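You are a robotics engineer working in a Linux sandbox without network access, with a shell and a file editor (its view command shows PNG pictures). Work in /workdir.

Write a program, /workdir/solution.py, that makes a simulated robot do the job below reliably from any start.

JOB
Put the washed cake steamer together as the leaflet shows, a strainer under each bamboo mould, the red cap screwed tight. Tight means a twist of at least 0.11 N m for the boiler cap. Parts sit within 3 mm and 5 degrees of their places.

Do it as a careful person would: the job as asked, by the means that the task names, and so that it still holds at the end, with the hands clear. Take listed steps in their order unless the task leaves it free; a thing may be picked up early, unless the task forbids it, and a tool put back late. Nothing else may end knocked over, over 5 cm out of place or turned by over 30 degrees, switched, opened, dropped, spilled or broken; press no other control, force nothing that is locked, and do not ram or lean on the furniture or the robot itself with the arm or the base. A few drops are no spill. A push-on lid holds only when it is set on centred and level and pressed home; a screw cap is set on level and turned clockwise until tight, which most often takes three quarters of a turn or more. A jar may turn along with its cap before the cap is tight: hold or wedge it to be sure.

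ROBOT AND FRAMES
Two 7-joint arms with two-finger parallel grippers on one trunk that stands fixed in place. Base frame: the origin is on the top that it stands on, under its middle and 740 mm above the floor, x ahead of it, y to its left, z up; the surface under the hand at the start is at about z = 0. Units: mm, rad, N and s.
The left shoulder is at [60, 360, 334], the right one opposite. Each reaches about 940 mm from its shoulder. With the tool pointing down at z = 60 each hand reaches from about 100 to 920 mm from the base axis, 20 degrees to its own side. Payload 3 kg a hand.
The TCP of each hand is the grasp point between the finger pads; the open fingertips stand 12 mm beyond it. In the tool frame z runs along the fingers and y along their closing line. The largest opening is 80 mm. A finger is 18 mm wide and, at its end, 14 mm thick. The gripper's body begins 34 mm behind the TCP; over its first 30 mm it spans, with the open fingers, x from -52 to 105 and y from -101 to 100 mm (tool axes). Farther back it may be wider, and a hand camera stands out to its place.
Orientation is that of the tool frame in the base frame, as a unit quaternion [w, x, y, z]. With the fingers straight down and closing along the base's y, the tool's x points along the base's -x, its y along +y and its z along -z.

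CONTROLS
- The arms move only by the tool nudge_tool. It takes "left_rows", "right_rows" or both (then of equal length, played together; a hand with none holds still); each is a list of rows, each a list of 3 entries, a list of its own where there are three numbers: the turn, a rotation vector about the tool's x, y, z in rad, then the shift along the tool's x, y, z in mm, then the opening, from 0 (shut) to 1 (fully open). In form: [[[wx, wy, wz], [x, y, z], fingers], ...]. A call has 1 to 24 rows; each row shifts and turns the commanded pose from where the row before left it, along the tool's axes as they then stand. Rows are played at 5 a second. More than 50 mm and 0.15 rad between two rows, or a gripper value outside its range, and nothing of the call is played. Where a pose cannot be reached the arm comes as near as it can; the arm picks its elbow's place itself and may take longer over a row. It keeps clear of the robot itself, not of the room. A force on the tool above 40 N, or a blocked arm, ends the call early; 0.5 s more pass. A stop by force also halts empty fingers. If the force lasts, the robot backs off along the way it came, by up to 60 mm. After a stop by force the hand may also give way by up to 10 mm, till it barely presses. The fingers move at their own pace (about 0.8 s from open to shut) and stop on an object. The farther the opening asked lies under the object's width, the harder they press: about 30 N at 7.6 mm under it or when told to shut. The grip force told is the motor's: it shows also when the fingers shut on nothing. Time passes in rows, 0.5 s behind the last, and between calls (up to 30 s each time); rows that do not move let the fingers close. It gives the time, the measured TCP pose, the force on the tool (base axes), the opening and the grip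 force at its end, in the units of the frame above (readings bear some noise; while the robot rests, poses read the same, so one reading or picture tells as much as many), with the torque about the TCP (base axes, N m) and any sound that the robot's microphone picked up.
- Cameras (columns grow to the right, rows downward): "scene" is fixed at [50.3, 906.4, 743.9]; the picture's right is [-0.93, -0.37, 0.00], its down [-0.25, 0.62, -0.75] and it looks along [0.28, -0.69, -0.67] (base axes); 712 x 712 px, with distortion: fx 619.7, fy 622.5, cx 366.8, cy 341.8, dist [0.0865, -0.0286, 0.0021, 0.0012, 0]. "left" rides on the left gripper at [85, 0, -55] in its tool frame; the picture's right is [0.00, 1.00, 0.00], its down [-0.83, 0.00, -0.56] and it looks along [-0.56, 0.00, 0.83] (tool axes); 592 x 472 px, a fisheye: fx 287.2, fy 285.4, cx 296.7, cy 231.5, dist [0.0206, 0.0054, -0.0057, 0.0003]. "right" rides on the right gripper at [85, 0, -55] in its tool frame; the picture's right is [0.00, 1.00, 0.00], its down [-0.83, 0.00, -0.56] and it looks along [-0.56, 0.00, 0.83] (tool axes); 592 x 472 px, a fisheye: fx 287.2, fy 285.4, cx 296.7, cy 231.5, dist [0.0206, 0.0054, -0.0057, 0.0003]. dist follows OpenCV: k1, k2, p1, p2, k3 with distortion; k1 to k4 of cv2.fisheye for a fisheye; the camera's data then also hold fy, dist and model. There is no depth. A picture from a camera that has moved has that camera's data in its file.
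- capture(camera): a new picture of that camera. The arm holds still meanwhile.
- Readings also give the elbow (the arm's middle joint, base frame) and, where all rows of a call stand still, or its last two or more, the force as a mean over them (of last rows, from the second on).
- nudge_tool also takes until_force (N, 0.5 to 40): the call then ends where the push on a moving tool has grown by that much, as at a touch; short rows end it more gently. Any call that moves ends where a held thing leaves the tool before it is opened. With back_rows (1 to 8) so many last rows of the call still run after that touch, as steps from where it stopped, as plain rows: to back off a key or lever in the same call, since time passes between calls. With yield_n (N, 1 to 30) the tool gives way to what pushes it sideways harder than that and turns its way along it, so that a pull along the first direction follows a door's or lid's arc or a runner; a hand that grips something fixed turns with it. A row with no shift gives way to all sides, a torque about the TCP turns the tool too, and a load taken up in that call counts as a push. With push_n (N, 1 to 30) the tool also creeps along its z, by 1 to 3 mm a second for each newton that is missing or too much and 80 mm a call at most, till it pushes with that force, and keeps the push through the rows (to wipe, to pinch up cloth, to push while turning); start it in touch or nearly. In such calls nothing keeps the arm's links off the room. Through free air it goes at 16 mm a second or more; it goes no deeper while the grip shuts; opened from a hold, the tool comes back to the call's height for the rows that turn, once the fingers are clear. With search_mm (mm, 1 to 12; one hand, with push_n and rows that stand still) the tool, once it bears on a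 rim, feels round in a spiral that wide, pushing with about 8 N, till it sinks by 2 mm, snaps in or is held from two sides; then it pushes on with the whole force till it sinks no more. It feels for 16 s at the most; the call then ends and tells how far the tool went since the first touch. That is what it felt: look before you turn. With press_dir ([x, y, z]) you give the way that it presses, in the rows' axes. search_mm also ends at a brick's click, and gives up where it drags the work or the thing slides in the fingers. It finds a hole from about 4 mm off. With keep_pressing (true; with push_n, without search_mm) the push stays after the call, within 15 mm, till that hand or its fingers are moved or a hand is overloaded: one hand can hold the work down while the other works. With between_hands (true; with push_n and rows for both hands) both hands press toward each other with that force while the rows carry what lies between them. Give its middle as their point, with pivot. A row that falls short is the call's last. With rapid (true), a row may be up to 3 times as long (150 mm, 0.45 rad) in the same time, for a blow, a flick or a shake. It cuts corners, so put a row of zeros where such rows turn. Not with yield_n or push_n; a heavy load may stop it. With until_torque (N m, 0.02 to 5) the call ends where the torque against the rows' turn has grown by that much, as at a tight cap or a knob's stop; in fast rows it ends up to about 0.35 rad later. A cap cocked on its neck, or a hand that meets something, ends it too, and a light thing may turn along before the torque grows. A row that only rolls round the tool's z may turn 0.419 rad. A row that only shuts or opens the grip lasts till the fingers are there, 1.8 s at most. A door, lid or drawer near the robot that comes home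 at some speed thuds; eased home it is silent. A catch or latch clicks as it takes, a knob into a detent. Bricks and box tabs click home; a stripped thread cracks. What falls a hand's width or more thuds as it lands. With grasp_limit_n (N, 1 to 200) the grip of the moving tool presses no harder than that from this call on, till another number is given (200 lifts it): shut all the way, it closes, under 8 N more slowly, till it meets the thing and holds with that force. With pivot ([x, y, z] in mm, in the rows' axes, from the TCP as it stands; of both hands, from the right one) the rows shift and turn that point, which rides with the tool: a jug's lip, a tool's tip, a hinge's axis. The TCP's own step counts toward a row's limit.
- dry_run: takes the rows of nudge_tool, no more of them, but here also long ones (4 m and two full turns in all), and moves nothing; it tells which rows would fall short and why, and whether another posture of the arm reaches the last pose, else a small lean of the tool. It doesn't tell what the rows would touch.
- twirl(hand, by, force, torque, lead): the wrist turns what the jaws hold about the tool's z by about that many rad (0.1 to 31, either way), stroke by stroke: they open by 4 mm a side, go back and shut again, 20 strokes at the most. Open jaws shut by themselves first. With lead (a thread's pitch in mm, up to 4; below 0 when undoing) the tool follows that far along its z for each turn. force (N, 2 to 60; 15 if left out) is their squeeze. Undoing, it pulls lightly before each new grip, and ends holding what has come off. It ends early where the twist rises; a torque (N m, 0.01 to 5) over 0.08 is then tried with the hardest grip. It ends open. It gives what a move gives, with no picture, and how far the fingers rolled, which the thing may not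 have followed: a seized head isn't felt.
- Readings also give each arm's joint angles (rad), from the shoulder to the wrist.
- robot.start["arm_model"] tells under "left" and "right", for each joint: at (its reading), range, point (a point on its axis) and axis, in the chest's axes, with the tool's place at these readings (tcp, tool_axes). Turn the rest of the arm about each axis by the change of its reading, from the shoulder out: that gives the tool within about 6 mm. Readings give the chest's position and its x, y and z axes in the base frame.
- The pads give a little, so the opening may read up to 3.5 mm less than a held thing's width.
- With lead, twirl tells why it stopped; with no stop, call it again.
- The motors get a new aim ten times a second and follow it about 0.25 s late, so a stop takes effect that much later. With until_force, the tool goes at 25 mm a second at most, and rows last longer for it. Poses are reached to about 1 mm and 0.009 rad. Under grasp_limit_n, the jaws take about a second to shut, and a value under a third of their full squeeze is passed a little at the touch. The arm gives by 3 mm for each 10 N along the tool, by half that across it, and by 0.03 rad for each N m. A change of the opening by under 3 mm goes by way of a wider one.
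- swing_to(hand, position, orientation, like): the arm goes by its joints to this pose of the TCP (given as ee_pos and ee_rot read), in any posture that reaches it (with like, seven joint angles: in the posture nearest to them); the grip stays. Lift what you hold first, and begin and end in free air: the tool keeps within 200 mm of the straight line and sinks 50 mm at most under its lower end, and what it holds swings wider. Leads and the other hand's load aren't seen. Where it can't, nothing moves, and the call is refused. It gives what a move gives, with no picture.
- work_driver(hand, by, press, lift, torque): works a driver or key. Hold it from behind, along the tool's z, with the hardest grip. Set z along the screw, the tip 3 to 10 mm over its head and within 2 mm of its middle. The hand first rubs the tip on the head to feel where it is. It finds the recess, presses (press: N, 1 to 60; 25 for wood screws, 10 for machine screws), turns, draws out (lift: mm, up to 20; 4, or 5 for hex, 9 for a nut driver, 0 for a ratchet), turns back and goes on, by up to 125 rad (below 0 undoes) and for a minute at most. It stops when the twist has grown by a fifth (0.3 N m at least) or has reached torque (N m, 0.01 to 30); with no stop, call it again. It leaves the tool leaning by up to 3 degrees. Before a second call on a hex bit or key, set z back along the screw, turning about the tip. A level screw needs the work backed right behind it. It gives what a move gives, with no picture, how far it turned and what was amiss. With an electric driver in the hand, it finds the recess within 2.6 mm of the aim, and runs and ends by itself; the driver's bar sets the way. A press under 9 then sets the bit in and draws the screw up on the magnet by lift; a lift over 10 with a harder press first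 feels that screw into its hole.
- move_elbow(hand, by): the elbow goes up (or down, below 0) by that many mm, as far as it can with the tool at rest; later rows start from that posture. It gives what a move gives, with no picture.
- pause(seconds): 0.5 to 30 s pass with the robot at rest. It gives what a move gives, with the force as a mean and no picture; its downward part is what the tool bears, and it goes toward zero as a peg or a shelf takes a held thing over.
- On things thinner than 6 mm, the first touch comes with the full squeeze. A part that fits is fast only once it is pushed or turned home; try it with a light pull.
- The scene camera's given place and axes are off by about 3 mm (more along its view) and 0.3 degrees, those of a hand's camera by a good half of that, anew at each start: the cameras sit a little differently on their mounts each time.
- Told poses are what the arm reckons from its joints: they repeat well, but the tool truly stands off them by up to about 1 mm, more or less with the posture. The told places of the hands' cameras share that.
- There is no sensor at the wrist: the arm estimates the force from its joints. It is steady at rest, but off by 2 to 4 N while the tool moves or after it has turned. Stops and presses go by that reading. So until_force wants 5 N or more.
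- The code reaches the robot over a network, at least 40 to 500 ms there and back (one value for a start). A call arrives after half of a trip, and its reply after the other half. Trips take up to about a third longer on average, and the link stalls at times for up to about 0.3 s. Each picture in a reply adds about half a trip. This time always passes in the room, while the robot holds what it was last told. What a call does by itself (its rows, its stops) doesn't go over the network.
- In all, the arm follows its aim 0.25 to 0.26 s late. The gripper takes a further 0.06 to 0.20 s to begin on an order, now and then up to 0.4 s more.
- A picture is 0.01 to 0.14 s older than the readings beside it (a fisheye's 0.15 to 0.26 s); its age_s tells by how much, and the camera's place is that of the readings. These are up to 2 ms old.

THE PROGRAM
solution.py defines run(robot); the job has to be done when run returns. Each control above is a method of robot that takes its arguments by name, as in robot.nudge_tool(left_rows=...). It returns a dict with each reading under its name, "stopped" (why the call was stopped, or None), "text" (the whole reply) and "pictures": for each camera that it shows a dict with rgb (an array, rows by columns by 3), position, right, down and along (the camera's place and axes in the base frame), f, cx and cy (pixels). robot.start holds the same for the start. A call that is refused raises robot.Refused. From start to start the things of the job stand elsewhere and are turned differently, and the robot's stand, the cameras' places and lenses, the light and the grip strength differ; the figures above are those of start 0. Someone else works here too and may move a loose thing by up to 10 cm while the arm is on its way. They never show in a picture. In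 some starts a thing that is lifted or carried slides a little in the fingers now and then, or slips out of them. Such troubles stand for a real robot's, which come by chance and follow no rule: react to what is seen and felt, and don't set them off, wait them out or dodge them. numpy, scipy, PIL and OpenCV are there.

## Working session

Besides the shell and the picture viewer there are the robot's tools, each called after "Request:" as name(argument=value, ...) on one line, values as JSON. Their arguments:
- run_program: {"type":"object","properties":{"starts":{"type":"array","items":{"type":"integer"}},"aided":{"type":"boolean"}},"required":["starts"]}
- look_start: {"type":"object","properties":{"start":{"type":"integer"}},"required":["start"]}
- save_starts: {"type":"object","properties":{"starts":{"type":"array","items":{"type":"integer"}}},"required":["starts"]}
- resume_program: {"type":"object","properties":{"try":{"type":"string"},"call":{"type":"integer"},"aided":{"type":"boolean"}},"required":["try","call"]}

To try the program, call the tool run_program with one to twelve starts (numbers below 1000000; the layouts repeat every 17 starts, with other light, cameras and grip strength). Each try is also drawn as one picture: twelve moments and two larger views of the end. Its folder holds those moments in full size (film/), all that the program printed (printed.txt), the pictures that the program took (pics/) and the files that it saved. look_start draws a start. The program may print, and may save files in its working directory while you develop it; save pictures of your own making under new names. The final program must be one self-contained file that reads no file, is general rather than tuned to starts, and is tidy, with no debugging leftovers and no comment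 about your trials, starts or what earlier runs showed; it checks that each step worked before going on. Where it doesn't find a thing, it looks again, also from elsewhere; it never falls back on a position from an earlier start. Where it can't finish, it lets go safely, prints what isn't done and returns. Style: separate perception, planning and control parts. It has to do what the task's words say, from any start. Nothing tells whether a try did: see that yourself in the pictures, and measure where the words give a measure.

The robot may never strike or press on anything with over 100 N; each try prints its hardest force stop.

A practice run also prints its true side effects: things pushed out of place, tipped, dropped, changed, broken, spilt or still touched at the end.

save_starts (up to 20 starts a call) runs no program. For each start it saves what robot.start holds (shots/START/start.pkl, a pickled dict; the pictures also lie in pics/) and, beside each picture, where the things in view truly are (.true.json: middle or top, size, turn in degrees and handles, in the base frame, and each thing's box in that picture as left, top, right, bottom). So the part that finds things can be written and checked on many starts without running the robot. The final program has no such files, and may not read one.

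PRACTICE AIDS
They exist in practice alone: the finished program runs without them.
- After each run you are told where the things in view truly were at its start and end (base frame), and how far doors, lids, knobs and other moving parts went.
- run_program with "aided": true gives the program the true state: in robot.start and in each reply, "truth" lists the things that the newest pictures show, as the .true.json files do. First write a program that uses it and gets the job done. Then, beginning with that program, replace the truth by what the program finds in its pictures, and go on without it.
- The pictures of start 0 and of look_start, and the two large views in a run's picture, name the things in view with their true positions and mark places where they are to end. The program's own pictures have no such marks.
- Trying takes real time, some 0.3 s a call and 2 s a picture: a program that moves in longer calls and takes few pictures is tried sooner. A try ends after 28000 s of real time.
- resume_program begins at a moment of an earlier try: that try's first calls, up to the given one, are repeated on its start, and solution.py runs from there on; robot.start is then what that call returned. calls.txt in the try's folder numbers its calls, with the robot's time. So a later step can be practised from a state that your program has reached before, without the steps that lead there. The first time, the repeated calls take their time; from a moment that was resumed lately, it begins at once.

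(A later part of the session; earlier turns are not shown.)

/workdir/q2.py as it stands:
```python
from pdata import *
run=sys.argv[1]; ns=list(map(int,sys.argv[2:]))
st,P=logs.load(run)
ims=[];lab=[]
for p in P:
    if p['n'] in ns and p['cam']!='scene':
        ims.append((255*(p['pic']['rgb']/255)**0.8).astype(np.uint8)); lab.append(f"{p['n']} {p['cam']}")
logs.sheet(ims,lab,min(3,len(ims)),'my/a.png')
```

Request:
run_program(starts=[88,89,91,92,93,94,95,96])

```text
start 88: the program ran to its end; ended at 688 s after 319 calls; force stops 0; side effects: none; picture: runs/021_start88/film.png
truly, at the start (base frame, mm): nozzle plate middle [348.0, 392.0, 26.0], turned 173.0 degrees; steam strainer middle [180.0, 117.0, 10.0], turned -149.0 degrees; bamboo mould middle [346.0, -200.0, 42.0], turned 138.0 degrees; steam strainer middle [268.0, 285.0, 14.0], turned -92.0 degrees; bamboo mould middle [493.0, -387.0, 42.0], turned 100.0 degrees; steam strainer middle [450.0, 228.0, 14.0], turned 77.0 degrees; bamboo mould middle [169.0, -43.0, 38.0], turned 74.0 degrees; steam strainer middle [280.0, 560.0, 10.0], turned 38.0 degrees; bamboo mould middle [303.0, -345.0, 42.0], turned 111.0 degrees; boiler cap middle [407.0, -422.0, 13.0], turned -96.0 degrees; steamer leaflet middle [645.0, 72.0, 133.0], turned -89.0 degrees; mould tray middle [355.0, -295.0, 7.0], turned -90.0 degrees; steamer boiler middle [335.0, 25.0, 57.0], turned -90.0 degrees
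truly, at the end (base frame, mm): nozzle plate middle [333.0, 61.0, 109.0], turned 88.0 degrees; steam strainer middle [293.0, 120.0, 110.0], turned -171.0 degrees; bamboo mould middle [289.0, 3.0, 138.0], turned 175.0 degrees; steam strainer middle [377.0, 118.0, 110.0], turned -121.0 degrees; bamboo mould middle [375.0, 3.0, 138.0], turned 145.0 degrees; steam strainer middle [374.0, 2.0, 110.0], turned 69.0 degrees; bamboo mould middle [293.0, 120.0, 138.0], turned -83.0 degrees; steam strainer middle [289.0, 3.0, 110.0], turned -113.0 degrees; bamboo mould middle [376.0, 118.0, 138.0], turned -174.0 degrees; boiler cap middle [329.0, -75.0, 111.0], turned -167.0 degrees
#23 Trouble: the cap is no longer where it was
#319 The steamer is put together.
cpu 183 s

start 89: the program ran to its end; ended at 682 s after 304 calls; force stops 0; side effects: none; picture: runs/021_start89/film.png
truly, at the start (base frame, mm): nozzle plate middle [376.0, 348.0, 26.0], turned -171.0 degrees; steam strainer middle [300.0, 206.0, 14.0], turned -138.0 degrees; bamboo mould middle [282.0, -437.0, 42.0], turned -7.0 degrees; steam strainer middle [216.0, 349.0, 14.0], turned -34.0 degrees; bamboo mould middle [395.0, -383.0, 42.0], turned -115.0 degrees; steam strainer middle [175.0, 413.0, 14.0], turned -78.0 degrees; bamboo mould middle [379.0, -177.0, 42.0], turned 155.0 degrees; steam strainer middle [189.0, -57.0, 10.0], turned 23.0 degrees; bamboo mould middle [199.0, -234.0, 42.0], turned 174.0 degrees; boiler cap middle [327.0, -268.0, 13.0], turned 167.0 degrees; mould tray middle [326.0, -307.0, 7.0], turned -93.0 degrees; steamer leaflet middle [638.0, 30.0, 133.0], turned -89.0 degrees; steamer boiler middle [335.0, 25.0, 57.0], turned -90.0 degrees
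truly, at the end (base frame, mm): nozzle plate middle [333.0, 59.0, 109.0], turned -91.0 degrees; steam strainer middle [374.0, 0.0, 110.0], turned 132.0 degrees; bamboo mould middle [376.0, 116.0, 138.0], turned -29.0 degrees; steam strainer middle [290.0, 1.0, 110.0], turned 34.0 degrees; bamboo mould middle [374.0, 0.0, 138.0], turned 6.0 degrees; steam strainer middle [292.0, 117.0, 110.0], turned -63.0 degrees; bamboo mould middle [291.0, 1.0, 138.0], turned -175.0 degrees; bamboo mould middle [293.0, 118.0, 138.0], turned 136.0 degrees; boiler cap middle [332.0, -76.0, 111.0], turned 152.0 degrees
#304 The steamer is put together.
cpu 162 s

start 91: the program ran to its end; ended at 721 s after 314 calls; force stops 0; side effects: none; picture: runs/021_start91/film.png
truly, at the start (base frame, mm): nozzle plate middle [420.0, 345.0, 26.0], turned -90.0 degrees; steam strainer middle [316.0, 552.0, 10.0], turned 152.0 degrees; bamboo mould middle [491.0, -33.0, 38.0], turned 38.0 degrees; steam strainer middle [152.0, 115.0, 10.0], turned 154.0 degrees; bamboo mould middle [275.0, -355.0, 42.0], turned 92.0 degrees; steam strainer middle [196.0, 372.0, 14.0], turned 61.0 degrees; bamboo mould middle [460.0, -269.0, 42.0], turned -75.0 degrees; steam strainer middle [282.0, 397.0, 14.0], turned -95.0 degrees; bamboo mould middle [384.0, -382.0, 42.0], turned -16.0 degrees; boiler cap middle [202.0, -247.0, 13.0], turned 68.0 degrees; steamer leaflet middle [657.0, -24.0, 133.0], turned -85.0 degrees; steamer boiler middle [335.0, 25.0, 57.0], turned -90.0 degrees; mould tray middle [355.0, -295.0, 7.0], turned -90.0 degrees; nozzle tray middle [355.0, 345.0, 7.0], turned -90.0 degrees
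truly, at the end (base frame, mm): nozzle plate middle [334.0, 60.0, 109.0], turned -91.0 degrees; steam strainer middle [375.0, 1.0, 110.0], turned 91.0 degrees; bamboo mould middle [375.0, 1.0, 138.0], turned 53.0 degrees; steam strainer middle [293.0, 120.0, 110.0], turned 117.0 degrees; bamboo mould middle [292.0, 120.0, 138.0], turned 31.0 degrees; steam strainer middle [377.0, 117.0, 110.0], turned 68.0 degrees; bamboo mould middle [291.0, 3.0, 138.0], turned 8.0 degrees; steam strainer middle [291.0, 4.0, 110.0], turned -27.0 degrees; bamboo mould middle [376.0, 117.0, 138.0], turned 127.0 degrees; boiler cap middle [331.0, -75.0, 111.0], turned 167.0 degrees
#26 Trouble: the cap is no longer where it was
#314 The steamer is put together.
cpu 179 s

start 92: the program ran to its end; ended at 707 s after 305 calls; force stops 0; side effects: none; picture: runs/021_start92/film.png
truly, at the start (base frame, mm): nozzle plate middle [420.0, 145.0, 26.0], turned -90.0 degrees; steam strainer middle [115.0, 143.0, 10.0], turned 176.0 degrees; bamboo mould middle [311.0, -509.0, 42.0], turned -82.0 degrees; steam strainer middle [297.0, 136.0, 14.0], turned 144.0 degrees; bamboo mould middle [445.0, -417.0, 42.0], turned -127.0 degrees; steam strainer middle [217.0, 46.0, 14.0], turned -5.0 degrees; bamboo mould middle [139.0, -165.0, 38.0], turned -36.0 degrees; steam strainer middle [506.0, -107.0, 10.0], turned -68.0 degrees; bamboo mould middle [416.0, -642.0, 42.0], turned -158.0 degrees; boiler cap middle [470.0, -240.0, 9.0], turned -134.0 degrees; mould tray middle [341.0, -527.0, 7.0], turned -89.0 degrees; steamer leaflet middle [660.0, -149.0, 133.0], turned -94.0 degrees; steamer boiler middle [335.0, -175.0, 57.0], turned -90.0 degrees; nozzle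 tray middle [355.0, 145.0, 7.0], turned -90.0 degrees
truly, at the end (base frame, mm): nozzle plate middle [335.0, -139.0, 109.0], turned -90.0 degrees; steam strainer middle [294.0, -81.0, 110.0], turned 71.0 degrees; bamboo mould middle [378.0, -82.0, 138.0], turned -30.0 degrees; steam strainer middle [293.0, -197.0, 110.0], turned 36.0 degrees; bamboo mould middle [377.0, -197.0, 138.0], turned -89.0 degrees; steam strainer middle [378.0, -82.0, 110.0], turned -73.0 degrees; bamboo mould middle [294.0, -81.0, 138.0], turned 167.0 degrees; steam strainer middle [377.0, -197.0, 110.0], turned -113.0 degrees; bamboo mould middle [293.0, -197.0, 138.0], turned 104.0 degrees; boiler cap middle [334.0, -275.0, 111.0], turned -148.0 degrees
#305 The steamer is put together.
cpu 162 s

start 93: the program ran to its end; ended at 631 s after 320 calls; force stops 0; side effects: none; picture: runs/021_start93/film.png
truly, at the start (base frame, mm): nozzle plate middle [420.0, 345.0, 26.0], turned -90.0 degrees; steam strainer middle [308.0, 426.0, 14.0], turned 78.0 degrees; bamboo mould middle [479.0, -293.0, 42.0], turned -53.0 degrees; steam strainer middle [255.0, 338.0, 14.0], turned 139.0 degrees; bamboo mould middle [483.0, -414.0, 42.0], turned -172.0 degrees; steam strainer middle [122.0, 116.0, 10.0], turned -95.0 degrees; bamboo mould middle [323.0, -311.0, 42.0], turned 92.0 degrees; steam strainer middle [486.0, 84.0, 10.0], turned -20.0 degrees; bamboo mould middle [319.0, -416.0, 42.0], turned 42.0 degrees; boiler cap middle [254.0, -203.0, 13.0], turned -120.0 degrees; steamer leaflet middle [662.0, 18.0, 133.0], turned -91.0 degrees; steamer boiler middle [335.0, 25.0, 57.0], turned -90.0 degrees; mould tray middle [337.0, -300.0, 7.0], turned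 -94.0 degrees
truly, at the end (base frame, mm): nozzle plate middle [334.0, 61.0, 109.0], turned -90.0 degrees; steam strainer middle [292.0, 4.0, 110.0], turned -103.0 degrees; bamboo mould middle [293.0, 4.0, 138.0], turned -136.0 degrees; bamboo mould middle [376.0, 2.0, 138.0], turned -172.0 degrees; bamboo mould middle [376.0, 120.0, 138.0], turned 99.0 degrees; steam strainer middle [376.0, 2.0, 110.0], turned 32.0 degrees; bamboo mould middle [292.0, 119.0, 138.0], turned -101.0 degrees; boiler cap middle [334.0, -75.0, 111.0], turned -88.0 degrees
#177 Trouble: the strainer is no longer where it was
#320 The steamer is put together.
cpu 166 s

start 94: the program ran to its end; ended at 721 s after 312 calls; force stops 0; side effects: none; picture: runs/021_start94/film.png
truly, at the start (base frame, mm): nozzle plate middle [420.0, 245.0, 26.0], turned -90.0 degrees; steam strainer middle [240.0, 110.0, 14.0], turned 150.0 degrees; bamboo mould middle [210.0, -279.0, 42.0], turned -171.0 degrees; steam strainer middle [95.0, -17.0, 10.0], turned -78.0 degrees; bamboo mould middle [473.0, -425.0, 42.0], turned 147.0 degrees; steam strainer middle [499.0, -98.0, 10.0], turned -65.0 degrees; bamboo mould middle [474.0, -174.0, 38.0], turned 171.0 degrees; steam strainer middle [176.0, -32.0, 10.0], turned -53.0 degrees; bamboo mould middle [332.0, -485.0, 42.0], turned -93.0 degrees; boiler cap middle [160.0, -113.0, 9.0], turned -30.0 degrees; steamer leaflet middle [660.0, -96.0, 133.0], turned -94.0 degrees; steamer boiler middle [335.0, -75.0, 57.0], turned -90.0 degrees; mould tray middle [328.0, -405.0, 7.0], turned -89.0 degrees
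truly, at the end (base frame, mm): nozzle plate middle [334.0, -39.0, 109.0], turned -91.0 degrees; steam strainer middle [291.0, -96.0, 110.0], turned 165.0 degrees; bamboo mould middle [292.0, 20.0, 138.0], turned -133.0 degrees; bamboo mould middle [291.0, -97.0, 138.0], turned -168.0 degrees; steam strainer middle [375.0, -97.0, 110.0], turned -20.0 degrees; bamboo mould middle [375.0, -97.0, 138.0], turned -172.0 degrees; bamboo mould middle [375.0, 17.0, 138.0], turned -41.0 degrees; boiler cap middle [332.0, -174.0, 111.0], turned 11.0 degrees
#312 The steamer is put together.
cpu 155 s

start 95: the program ran to its end; ended at 624 s after 301 calls; force stops 0; side effects: none; picture: runs/021_start95/film.png
truly, at the start (base frame, mm): nozzle plate middle [418.0, 309.0, 26.0], turned 179.0 degrees; steam strainer middle [129.0, 180.0, 10.0], turned 168.0 degrees; bamboo mould middle [232.0, -191.0, 42.0], turned 151.0 degrees; bamboo mould middle [452.0, -422.0, 42.0], turned -145.0 degrees; steam strainer middle [413.0, 427.0, 14.0], turned -101.0 degrees; bamboo mould middle [496.0, -63.0, 38.0], turned 108.0 degrees; steam strainer middle [240.0, 261.0, 14.0], turned -54.0 degrees; bamboo mould middle [200.0, -273.0, 42.0], turned -48.0 degrees; boiler cap middle [246.0, -409.0, 13.0], turned -69.0 degrees; steamer leaflet middle [651.0, 2.0, 133.0], turned -91.0 degrees; mould tray middle [337.0, -302.0, 7.0], turned -95.0 degrees; steamer boiler middle [335.0, 25.0, 57.0], turned -90.0 degrees
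truly, at the end (base frame, mm): nozzle plate middle [334.0, 60.0, 109.0], turned 90.0 degrees; steam strainer middle [375.0, 2.0, 110.0], turned 161.0 degrees; bamboo mould middle [291.0, 1.0, 138.0], turned 98.0 degrees; steam strainer middle [376.0, 117.0, 110.0], turned -160.0 degrees; bamboo mould middle [376.0, 117.0, 138.0], turned 162.0 degrees; steam strainer middle [292.0, 117.0, 110.0], turned -128.0 degrees; bamboo mould middle [292.0, 116.0, 138.0], turned 112.0 degrees; steam strainer middle [291.0, 2.0, 110.0], turned -151.0 degrees; bamboo mould middle [375.0, 2.0, 138.0], turned -101.0 degrees; boiler cap middle [332.0, -75.0, 111.0], turned -136.0 degrees
#301 The steamer is put together.
cpu 162 s

start 96: the program ran to its end; ended at 703 s after 331 calls; force stops 0; side effects: none; picture: runs/021_start96/film.png
truly, at the start (base frame, mm): nozzle plate middle [412.0, 140.0, 26.0], turned -91.0 degrees; steam strainer middle [344.0, 3.0, 14.0], turned 30.0 degrees; bamboo mould middle [404.0, -442.0, 42.0], turned -113.0 degrees; steam strainer middle [244.0, 350.0, 10.0], turned 57.0 degrees; bamboo mould middle [433.0, -640.0, 42.0], turned 100.0 degrees; steam strainer middle [117.0, -173.0, 10.0], turned -91.0 degrees; bamboo mould middle [248.0, -446.0, 42.0], turned -155.0 degrees; steam strainer middle [226.0, 186.0, 14.0], turned 131.0 degrees; bamboo mould middle [196.0, -564.0, 42.0], turned 23.0 degrees; boiler cap middle [353.0, -644.0, 13.0], turned -175.0 degrees; mould tray middle [340.0, -526.0, 7.0], turned -94.0 degrees; steamer leaflet middle [661.0, -166.0, 133.0], turned -94.0 degrees; steamer boiler middle [335.0, -175.0, 57.0], turned -90.0 degrees
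truly, at the end (base frame, mm): nozzle plate middle [335.0, -140.0, 109.0], turned -90.0 degrees; steam strainer middle [377.0, -198.0, 110.0], turned -51.0 degrees; bamboo mould middle [293.0, -197.0, 138.0], turned -68.0 degrees; steam strainer middle [293.0, -198.0, 110.0], turned 110.0 degrees; bamboo mould middle [377.0, -198.0, 138.0], turned 138.0 degrees; bamboo mould middle [378.0, -82.0, 138.0], turned 175.0 degrees; bamboo mould middle [294.0, -83.0, 138.0], turned -180.0 degrees; boiler cap middle [334.0, -275.0, 111.0], turned -161.0 degrees
#29 Trouble: the cap is no longer where it was
#41 Trouble: the cap is no longer where it was
#331 The steamer is put together.
cpu 216 s
```

```bash
cd /workdir; for s in 88 91 96 93; do echo "== $s"; grep -n -E "strangers (cap)|locate cap|>>>" runs/021_start$s/trace.txt | head -12 | cut -c1-170; done; grep -n -B3 -A14 "strainer is no longer" runs/021_start93/trace.txt | cut -c1-170;  grep -n "strangers strainer" runs/021_start93/trace.txt | cut -c1-150
```

```text
== 88
29:      strangers cap [ 407.4 -422.1    4.8] lean 0.0 moved [ 1.4 -2.1  0.8] e0.77 c0.97 v1.00 s0.85 
38:      locate cap [ 407.8 -421.8    5. ] lean 0.0 moved [0.4 0.3 0.2] e0.78 c0.95 v1.00 s0.85 
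43:      locate cap [ 408.1 -426.3    5.3] lean 0.1 moved [ 0.3 -4.4  0.4] e0.04 c0.00 v1.00 s0.02 
44:>>> Trouble: the cap is no longer where it was
50:      locate cap [335.3 -74.8 111.5] lean 0.0 moved [0. 0. 0.] e0.00 c0.00 v0.00 s0.00 
51:      strangers cap [ 399.7 -356.8    4.1] lean 0.3 moved [ 0.7 -1.6  0.1] e0.81 c0.81 v1.00 s0.81 
57:      locate cap [ 400.1 -356.6    4.8] lean 0.2 moved [0.4 0.2 0.7] e0.79 c0.95 v1.00 s0.86 
62:      locate cap [ 399.3 -356.1    4.3] lean 0.3 moved [-0.8  0.5 -0.5] e0.75 c0.89 v1.00 s0.80 
92:      locate cap [334.5 -74.4 109. ] lean 0.9 moved [-0.4 -0.3 -0. ] e0.78 c0.96 v1.00 s0.85 
96:      locate cap [334.3 -74.3 109.1] lean 0.9 moved [-0.2  0.1  0.1] e0.76 c0.96 v1.00 s0.84 
99:      locate cap [334.5 -74.5 108.9] lean 0.9 moved [ 0.2 -0.1 -0.2] e0.77 c0.96 v1.00 s0.84 
109:      locate cap [329.9 -74.6 101.5] lean 0.7 moved [-4.6 -0.1  2.6] e0.80 c0.95 v1.00 s0.86 
== 91
31:      strangers cap [ 202.3 -246.6    5. ] lean 0.1 moved [ 0.3 -0.6  1. ] e0.90 c0.94 v1.00 s0.92 
32:      strangers cap [282.3 396.8   3.8] lean 0.3 moved [ 0.3 -1.2 -0.2] e0.73 c0.00 v1.00 s0.44 
42:      locate cap [ 203.7 -247.5    5.3] lean 0.1 moved [ 1.3 -0.9  0.3] e0.80 c0.90 v1.00 s0.84 
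47:      locate cap [ 206.  -247.     5.1] lean 0.1 moved [ 2.3  0.5 -0.2] e0.03 c0.00 v1.00 s0.02 
48:>>> Trouble: the cap is no longer where it was
54:      locate cap [338.  -75.4 115.6] lean 3.0 moved [ 2.6 -0.3  4.1] e0.29 c0.29 v0.34 s0.28 
55:      strangers cap [ 291.  -288.6    4.6] lean 0.3 moved [ 1.2 -0.5  0.6] e0.79 c0.92 v1.00 s0.84 
59:      locate cap [ 292.5 -290.     5. ] lean 0.3 moved [ 1.5 -1.4  0.4] e0.85 c0.74 v1.00 s0.81 
64:      locate cap [ 292.6 -289.6    4. ] lean 0.3 moved [ 0.1  0.3 -1. ] e0.69 c0.68 v1.00 s0.69 
94:      locate cap [335.2 -75.7 108.5] lean 0.0 moved [-0.5 -0.9 -0.2] e0.82 c0.96 v1.00 s0.88 
98:      locate cap [335.4 -75.6 108.4] lean 0.0 moved [ 0.2  0.1 -0.1] e0.80 c0.95 v1.00 s0.86 
101:      locate cap [335.5 -75.6 108.5] lean 0.1 moved [ 0.1 -0.1  0.1] e0.80 c0.95 v1.00 s0.86 
== 96
35:      strangers cap [ 352.3 -645.7    3.8] lean 0.1 moved [ 0.3 -1.7 -0.2] e0.80 c0.90 v1.00 s0.84 
44:      locate cap [ 353.  -644.7    4. ] lean 0.1 moved [0.6 1.  0.2] e0.67 c0.69 v1.00 s0.68 
49:      locate cap [ 355.9 -644.5    4. ] lean 0.1 moved [ 2.9  0.2 -0. ] e-0.01 c0.00 v1.00 s-0.01 
50:>>> Trouble: the cap is no longer where it was
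56:      locate cap [ 335.9 -275.2  111.5] lean 0.0 moved [0. 0. 0.] e0.00 c0.00 v0.00 s0.00 
57:      strangers cap [ 274.1 -610.9    4. ] lean 0.2 moved [ 1.3 -0.4  0. ] e0.66 c0.66 v1.00 s0.66 
61:      locate cap [ 273.7 -610.2    4. ] lean 0.2 moved [-0.5  0.7 -0. ] e0.66 c0.64 v1.00 s0.65 
66:      locate cap [ 273.5 -610.     4.2] lean 0.1 moved [-0.1  0.2  0.2] e0.47 c0.18 v1.00 s0.35 
67:>>> Trouble: the cap is no longer where it was
73:      locate cap [ 335.9 -275.2  111.5] lean 0.0 moved [0. 0. 0.] e0.00 c0.00 v0.00 s0.00 
74:      strangers cap [ 272.9 -610.5    4.1] lean 0.0 moved [0.2 0.6 0.1] e0.75 c0.73 v1.00 s0.74 
78:      locate cap [ 273.  -610.2    4.1] lean 0.1 moved [0.1 0.3 0.1] e0.68 c0.65 v1.00 s0.66 
== 93
29:      strangers cap [ 253.7 -202.3    4.1] lean 0.0 moved [ 1.7 -0.3  0.1] e0.88 c0.93 v1.00 s0.90 
30:      strangers cap [308.7 425.4   3.1] lean 0.2 moved [ 0.7 -2.6 -0.9] e0.72 c0.00 v1.00 s0.43 
40:      locate cap [ 253.2 -201.5    4.8] lean 0.0 moved [-0.5  0.8  0.7] e0.90 c0.96 v1.00 s0.92 
45:      locate cap [ 253.8 -201.1    4.3] lean 0.1 moved [ 0.5  0.5 -0.5] e0.76 c0.96 v1.00 s0.84 
75:      locate cap [335.  -73.6 107.7] lean 2.0 moved [ 0.1  0.5 -0.9] e0.81 c0.98 v1.00 s0.88 
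79:      locate cap [335.2 -73.5 108.4] lean 2.1 moved [0.3 0.1 0.6] e0.82 c0.96 v1.00 s0.87 
82:      locate cap [334.8 -73.5 108.5] lean 2.1 moved [-0.4  0.   0.2] e0.82 c0.96 v1.00 s0.88 
92:      locate cap [333.1 -73.3 101. ] lean 0.4 moved [-1.7  0.2 -1. ] e0.83 c0.92 v1.00 s0.87 
280:>>> Trouble: the strainer is no longer where it was
512:>>> The steamer is put together.
277-  #176 t411 feel_way/enter/move nudge r 2 rows {'until_force': 10} [121.3, 116.0, 42.7] w45.4 F[-1.0, -1.2, 0.3] 
278-  #177 t0 do/take/look captu r  
279-      locate strainer [122.2 112.9  -0.1] lean 0.2 moved [ 0.6 -2.9  0.1] e0.02 c0.07 v1.00 s0.04 
280:>>> Trouble: the strainer is no longer where it was
281-  #178 t413 recover/free_hands/set_fingers nudge r 1 rows  [121.6, 116.0, 42.8] w57.2 F[-1.4, -1.1, 0.1] 
282-  #179 t414 free_hands/back_out/move nudge r 2 rows  [121.8, 114.8, 61.5] w57.2 F[-0.5, 1.1, -1.0] 
283-  #180 t415 free_hands/back_out/move nudge r 5 rows  [123.2, 117.4, 122.5] w57.2 F[-1.5, -0.3, 0.3] 
284-  #181 t418 shots_over/go/travel swing r dq0.015 [149.9, 108.9, 141.6] w57.2 F[-2.7, -2.2, -2.1] 
285-  #182 t421 shots_over/go/travel swing r dq0.034 [160.8, 116.1, 176.1] w57.2 F[-6.6, -2.1, -4.1] 
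286-  #183 t0 search/views_over/shots_over captu r  
287-      locate strainer [291.7 118.5 102.1] lean 0.0 moved [0. 0. 0.] e0.00 c0.00 v0.00 s0.00 
288-      strangers strainer [80.6 52.4  0.1] lean 0.1 moved [ 0.5 -0.2  0.1] e0.72 c0.79 v1.00 s0.75 
289-      strangers strainer [ 35.  -85.9   1. ] lean 0.1 moved [-1.1 -4.5  1. ] e0.87 c0.87 v0.20 s0.69 
290-      strangers strainer [-36.9 -87.5  -0.1] lean 0.0 moved [ 0.9 -0.1 -0.1] e0.62 c0.62 v0.11 s0.44 
291-  #184 t428 do/take/set_fingers nudge r 1 rows  [160.7, 115.9, 176.6] w45.4 F[-6.9, -1.9, -3.5] 
292-  #185 t430 take/go/travel swing r dq0.004 [156.1, 67.8, 116.1] w45.4 F[-7.8, -0.2, -2.1] 
293-  #186 t432 take/go/travel swing r dq0.084 [156.6, 65.1, 161.7] w45.4 F[-4.4, -3.3, -3.3] 
294-  #187 t433 take/go/travel swing r dq0.085 [156.6, 65.7, 121.9] w45.4 F[-7.0, -0.1, -4.0] 
31:      strangers strainer [255.2 338.9   3.1] lean 0.2 moved [ 1.2 -1.1 -0.9] e0.86 c0.86 v1.00 s0.86 
32:      strangers strainer [307.8 426.8   4.5] lean 0.0 moved [-0.2  0.8  0.5] e0.90 c0.90 v1.00 s0.90 
33:      strangers strainer [486.   84.8   0.3] lean 0.5 moved [0.  0.8 0.3] e0.75 c0.75 v1.00 s0.75 
34:      strangers strainer [122.5 116.6  -0.1] lean 0.2 moved [ 0.5  0.6 -0.1] e0.59 c0.59 v1.00 s0.59 
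288:      strangers strainer [80.6 52.4  0.1] lean 0.1 moved [ 0.5 -0.2  0.1] e0.72 c0.79 v1.00 s0.75 
289:      strangers strainer [ 35.  -85.9   1. ] lean 0.1 moved [-1.1 -4.5  1. ] e0.87 c0.87 v0.20 s0.69 
290:      strangers strainer [-36.9 -87.5  -0.1] lean 0.0 moved [ 0.9 -0.1 -0.1] e0.62 c0.62 v0.11 s0.44 
```

```bash
cd /workdir; grep -n -E "strangers strainer|locate strainer" runs/021_start88/trace.txt | cut -c1-150 | head -40; grep -n "set_fingers.*w3[01]" runs/021_start88/trace.txt | cut -c1-150; grep -h SITS runs/021_*/trace.txt | awk '{$1="";print}' | sort | awk 'NR%6==0' | head -30
```

```text
30:      strangers strainer [268.  285.1   3.3] lean 0.0 moved [ 0.  -0.9 -0.7] e0.85 c0.85 v1.00 s0.85 
31:      strangers strainer [279.7 559.9  -0.4] lean 0.2 moved [-0.3 -0.1 -0.4] e0.73 c0.73 v1.00 s0.73 
32:      strangers strainer [451.3 228.    3.2] lean 0.1 moved [-0.7  0.  -0.8] e0.69 c0.69 v1.00 s0.69 
33:      strangers strainer [180.2 117.4  -0.2] lean 0.0 moved [ 0.2 -0.6 -0.2] e0.67 c0.67 v1.00 s0.67 
161:      locate strainer [451.5 228.    4.1] lean 0.1 moved [ 0.2 -0.   0.8] e0.61 c0.83 v1.00 s0.70 
162:      strangers strainer [447.3  86.    0.3] lean 0.1 moved [ 1.8 -0.   0.3] e0.51 c0.51 v0.23 s0.42 
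167:      locate strainer [451.2 228.1   4.8] lean 0.1 moved [-0.3  0.1  0.8] e0.65 c0.89 v1.00 s0.74 
197:      locate strainer [375.9   1.4  98.6] lean 1.0 moved [ 1.6  0.2 -1.5] e0.67 c0.89 v1.00 s0.76 
203:      locate strainer [279.6 559.7  -0.4] lean 0.2 moved [-0.1 -0.2 -0. ] e0.58 c0.86 v1.00 s0.69 
208:      locate strainer [279.5 560.   -0.1] lean 0.2 moved [-0.1  0.3  0.3] e0.78 c0.90 v1.00 s0.83 
246:      locate strainer [289.1   3.2  99.9] lean 0.4 moved [-0.3 -0.5 -0.4] e0.78 c0.92 v1.00 s0.84 
252:      locate strainer [268.6 284.1   3.8] lean 0.0 moved [ 0.6 -1.   0.4] e0.68 c0.80 v1.00 s0.73 
257:      locate strainer [268.6 284.    4.3] lean 0.1 moved [ 0.  -0.2  0.6] e0.68 c0.88 v1.00 s0.76 
287:      locate strainer [377.6 117.3 100. ] lean 0.3 moved [-0.1  0.3 -0.6] e0.69 c0.89 v1.00 s0.77 
292:      locate strainer [181.1 117.    0. ] lean 0.0 moved [ 0.9 -0.4  0.3] e0.65 c0.83 v1.00 s0.72 
297:      locate strainer [180.9 117.2   0.1] lean 0.0 moved [-0.2  0.2  0.1] e0.71 c0.87 v1.00 s0.78 
327:      locate strainer [294.4 120.2 100.2] lean 0.3 moved [ 0.8  0.1 -0.3] e0.69 c0.89 v1.00 s0.77 
169:  #110 t343 take/grip/set_fingers nudge r 1 rows  [451.3, 228.0, 28.3] w30.0 F[-0.3, 0.3, 0.4] 
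210:  #136 t392 take/grip/set_fingers nudge l 1 rows  [279.5, 560.5, 16.7] w30.4 F[0.3, 0.2, -0.8] 
259:  #167 t446 take/grip/set_fingers nudge r 1 rows  [268.8, 284.1, 21.5] w30.4 F[1.6, 1.0, -1.3] 
299:  #192 t488 take/grip/set_fingers nudge r 1 rows  [181.0, 116.8, 17.1] w31.2 F[-0.2, 1.2, 2.5] 
 cap [-0.4 0.1 0.3] lean 0.3
 mould [ 0.2 1. -2. ] lean 0.4
 mould [ 0.6 -0.2 0.2] lean 0.2
 mould [ 0.9 0.7 -0. ] lean 0.6
 mould [ 1.2 0.2 -0.8] lean 0.2
 mould [-0.1 -0.8 -0.2] lean 0.3
 mould [-0.3 -1. -0. ] lean 0.3
 mould [-0.4 3.6 0.1] lean 0.9
 mould [-0.5 1.1 -0.8] lean 0.4
 mould [-0.8 -0.2 -0.7] lean 0.2
 mould [-1.1 0.7 0.2] lean 0.3
 mould [1.8 0.9 0.7] lean 0.6
 nozzle plate [-0.4 0.3 -0.3] lean 0.1
 strainer [ 0.5 0.7 -0.6] lean 0.6
 strainer [-0. 1.2 0.1] lean 1.1
 strainer [-0.5 -0.1 -0. ] lean 0.2
 strainer [-0.8 0. -0.9] lean 0.6
 strainer [0.4 0.3 1.5] lean 0.8
```

```bash
cd /workdir; sed -n 58,66p runs/021_start96/trace.txt | cut -c1-140; python3 q2.py 021_start96 37 41 49; cat src/10_view.py
```

```text
  #35 t124 do/take/set_fingers nudge r 1 rows  [372.7, -611.0, 180.2] w49.9 F[0.8, 0.2, -0.5] head pan, tilt: [-0.211, 1.105]
  #36 t126 take/go/travel swing r dq0.032 [273.9, -611.2, 124.8] w49.9 F[1.7, -0.4, -0.9] head pan, tilt: [-0.211, 1.105]
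  #37 t0 do/take/look captu r  
      locate cap [ 273.7 -610.2    4. ] lean 0.2 moved [-0.5  0.7 -0. ] e0.66 c0.64 v1.00 s0.65 
  #38 t0 work/do/take dry_r r  every row is in reach
  #39 t138 feel_way/enter/move nudge r 5 rows {'until_force': 10} [273.7, -610.4, 64.4] w49.9 F[0.5, 0.1, 0.9] head pan, tilt: [-0.211, 1.10
  #40 t139 feel_way/enter/move nudge r 2 rows {'until_force': 10} [273.3, -610.1, 45.7] w49.9 F[-1.5, 0.3, -0.4] head pan, tilt: [-0.211, 1.
  #41 t0 do/take/look captu r  
      locate cap [ 273.5 -610.     4.2] lean 0.1 moved [-0.1  0.2  0.2] e0.47 c0.18 v1.00 s0.35 
# ======================================================================================
# Perception: pictures
# ======================================================================================

EDGE, SPOT, RED, TAN = range(4)     # what a point of a shape looks like in a picture


def band(value, low, high, softness=0.16):
    return np.clip(np.minimum(value - low, high - value) / softness + 0.5, 0, 1)


def sample(image, pixels, interpolation=cv2.INTER_LINEAR):
    """An image's values at a table of pixel positions."""
    return cv2.remap(image, np.ascontiguousarray(pixels, np.float32), None, interpolation, borderMode=cv2.BORDER_REPLICATE)


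class Image:
    """Colours, and the edges, spots and tints in them."""

    def __init__(self, rgb, gain):
        self.rgb, self.gain = rgb, gain

    def logs(self):
        return np.log(cv2.GaussianBlur(self.rgb * np.float32(self.gain), (0, 0), 0.7) + 12)

    @cached_property
    def edges(self):
        """Per pixel the squared colour slope, and its share by direction as the cosine and sine of twice the angle."""
        logs = self.logs()
        gx, gy = (cv2.Scharr(logs, cv2.CV_32F, dx, 1 - dx, scale=1 / 32) for dx in (1, 0))
        return np.dstack([(gx * gx + gy * gy).sum(2), (gx * gx - gy * gy).sum(2), (2 * gx * gy).sum(2)])

    @cached_property
    def directions(self):
        """The edges' directions, of like strength for faint and for stark ones."""
        edges = cv2.GaussianBlur(self.edges, (0, 0), 0.7)
        return edges[..., 1:] / (edges[..., :1] + 4 * np.median(edges[..., 0]) + 3e-4)

    @cached_property
    def spots(self):
        grey = self.logs().mean(2)
        return cv2.GaussianBlur(grey, (0, 0), 2.8) - cv2.GaussianBlur(grey, (0, 0), 0.9)

    @cached_property
    def tints(self):
        """How well each pixel passes for a dark spot, for the cap's red, for bamboo or brass and for the walls' green."""
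        warm, yellow = np.moveaxis(-np.diff(self.logs()), 2, 0)
        return np.dstack([self.spots / (np.abs(self.spots) + 0.04), band(warm - 0.6 * yellow, 0.3, 9),
                          band(warm, -0.12, 0.62) * band(yellow - 0.4 * warm, 0.24, 9),
                          band(warm, -9, -0.2) * band(yellow + 0.5 * warm, 0.35, 9)]).astype(np.float32)


def told_place(picture):
    """The pose of the camera that took a picture, as it is told."""
    u, _, v = np.linalg.svd(np.array([picture["right"], picture["down"], picture["along"]], float))
    return pose(picture["position"], (u @ v).T)


class View(Image):
    """A picture with its camera model. With a hand camera go its tool's pose, the fingers' width and their load's solids."""

    def __init__(self, picture, place, gain=(1, 1, 1), tool=None, width=None, load=()):
        super().__init__(np.ascontiguousarray(picture["rgb"], np.uint8), gain)
        self.position, self.axes = place[:3, 3], place[:3, :3].T
        self.tool, self.width, self.load = tool, width, load
        self.focal = np.array([picture["f"], picture.get("fy", picture["f"])], float)
        self.middle = np.array([picture["cx"], picture["cy"]]) - 0.5
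        self.dist, self.fisheye = list(picture["dist"]), picture["model"] == "fisheye"

    def project(self, points):
        x, y, z = np.moveaxis((points - self.position) @ self.axes.T, -1, 0)
        if self.fisheye:
            r = np.hypot(x, y) + 1e-9
            angle = np.minimum(np.arctan2(r, z), 1.5)
            scale = angle * np.polyval(self.dist[::-1] + [1], angle * angle) / r
            return np.stack([x * scale, y * scale], -1) * self.focal + self.middle
        x, y = (np.clip(v / np.maximum(z, 1), -1, 1) for v in (x, y))
        (k1, k2, p1, p2, k3), rr = self.dist, x * x + y * y
        scale = np.polyval([k3, k2, k1, 1], rr) + 2 * (p1 * y + p2 * x)
        return np.stack([x * scale + p2 * rr, y * scale + p1 * rr], -1) * self.focal + self.middle

    def normals(self, points, tangents):
        """The picture's directions across edges."""
        return unit(self.project(points + 0.2 * tangents) - self.project(points - 0.2 * tangents))[..., ::-1] * [1, -1]

    @cached_property
    def open_pixels(self):
        """The pixels that show the room, and not the gripper or the lens's dark surround."""
        rows, columns = np.indices(self.rgb.shape[:2])
        mask = np.zeros(rows.shape, np.uint8)
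        mask[3:-3, 3:-3] = 1
        if self.width is not None:
            mask[np.hypot(columns - self.middle[0], rows - self.middle[1]) > 1.06 * self.focal[0]] = 0
            around = ring(1, 0, 12)[:, :3]
            for *centre, radius in hand_balls(self.width):
                if centre[0] < 20 and centre[2] > -50:
                    rim = carry(self.tool, centre + radius * around @ aligned(centre - HAND_CAMERA).T)
                    cv2.fillConvexPoly(mask, np.int32(np.round(self.project(rim))), 0)
            mask[np.maximum.accumulate((mask == 0) & (rows > self.middle[1] + 0.52 * self.focal[1]))] = 0
        return mask

    def sees(self, points, hiders=()):
        """Whether the points are in the picture and none of the solids stands before them."""
        pixels = np.round(self.project(points)).astype(int)
        height, width = self.open_pixels.shape
        seen = self.open_pixels[np.clip(pixels[:, 1], 0, height - 1), np.clip(pixels[:, 0], 0, width - 1)] > 0
        for solid in (*hiders, *self.load):
            if seen.any():
                seen[seen] = ~solid.blocks(points[seen], self.position)
        return seen

    def agreement(self, pixels, normals, looks):
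        """How well a table of pixel positions, one column per point of a shape, shows these points: -1 to 1."""
        field, tints = sample(self.directions, pixels), sample(self.tints, pixels)
        edges = field[..., 0] * (normals[:, 0] ** 2 - normals[:, 1] ** 2) + field[..., 1] * 2 * normals[:, 0] * normals[:, 1]
        return np.choose(looks, [edges, tints[..., 0], tints[..., 1], tints[..., 2]])

    def nearest_marks(self, pixels, normals, looks, reach):
        """For each edge or spot the way along its normal to the likeliest one in the picture, and that one's weight."""
        steps = np.arange(-reach - 1, reach + 1.01, 0.5)
        across = pixels[:, None] + steps[:, None] * normals[:, None]
        edges = sample(self.edges, across, cv2.INTER_CUBIC)
        facing = edges[..., 1] * (normals[:, :1] ** 2 - normals[:, 1:] ** 2) + edges[..., 2] * 2 * normals[:, :1] * normals[:, 1:]
        profile = np.where(looks[:, None] == EDGE, np.sqrt(np.maximum(facing, 0)) / 0.03,
                           sample(self.spots, across, cv2.INTER_CUBIC) / 0.04)
        before, here, after = profile[:, :-2], profile[:, 1:-1], profile[:, 2:]
        offsets = steps[1:-1] + 0.25 * (after - before) / np.maximum(2 * here - before - after, 1e-6)
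        strength = np.where((here > before) & (here >= after) & (here > 0), here ** 2 / (1 + here ** 2), 0)
        weights = strength / (1 + (2 * offsets / reach) ** 2) ** 2
        best = np.arange(len(pixels)), weights.argmax(1)
        return np.where(weights[best] > 0, offsets[best], 0), weights[best]
```

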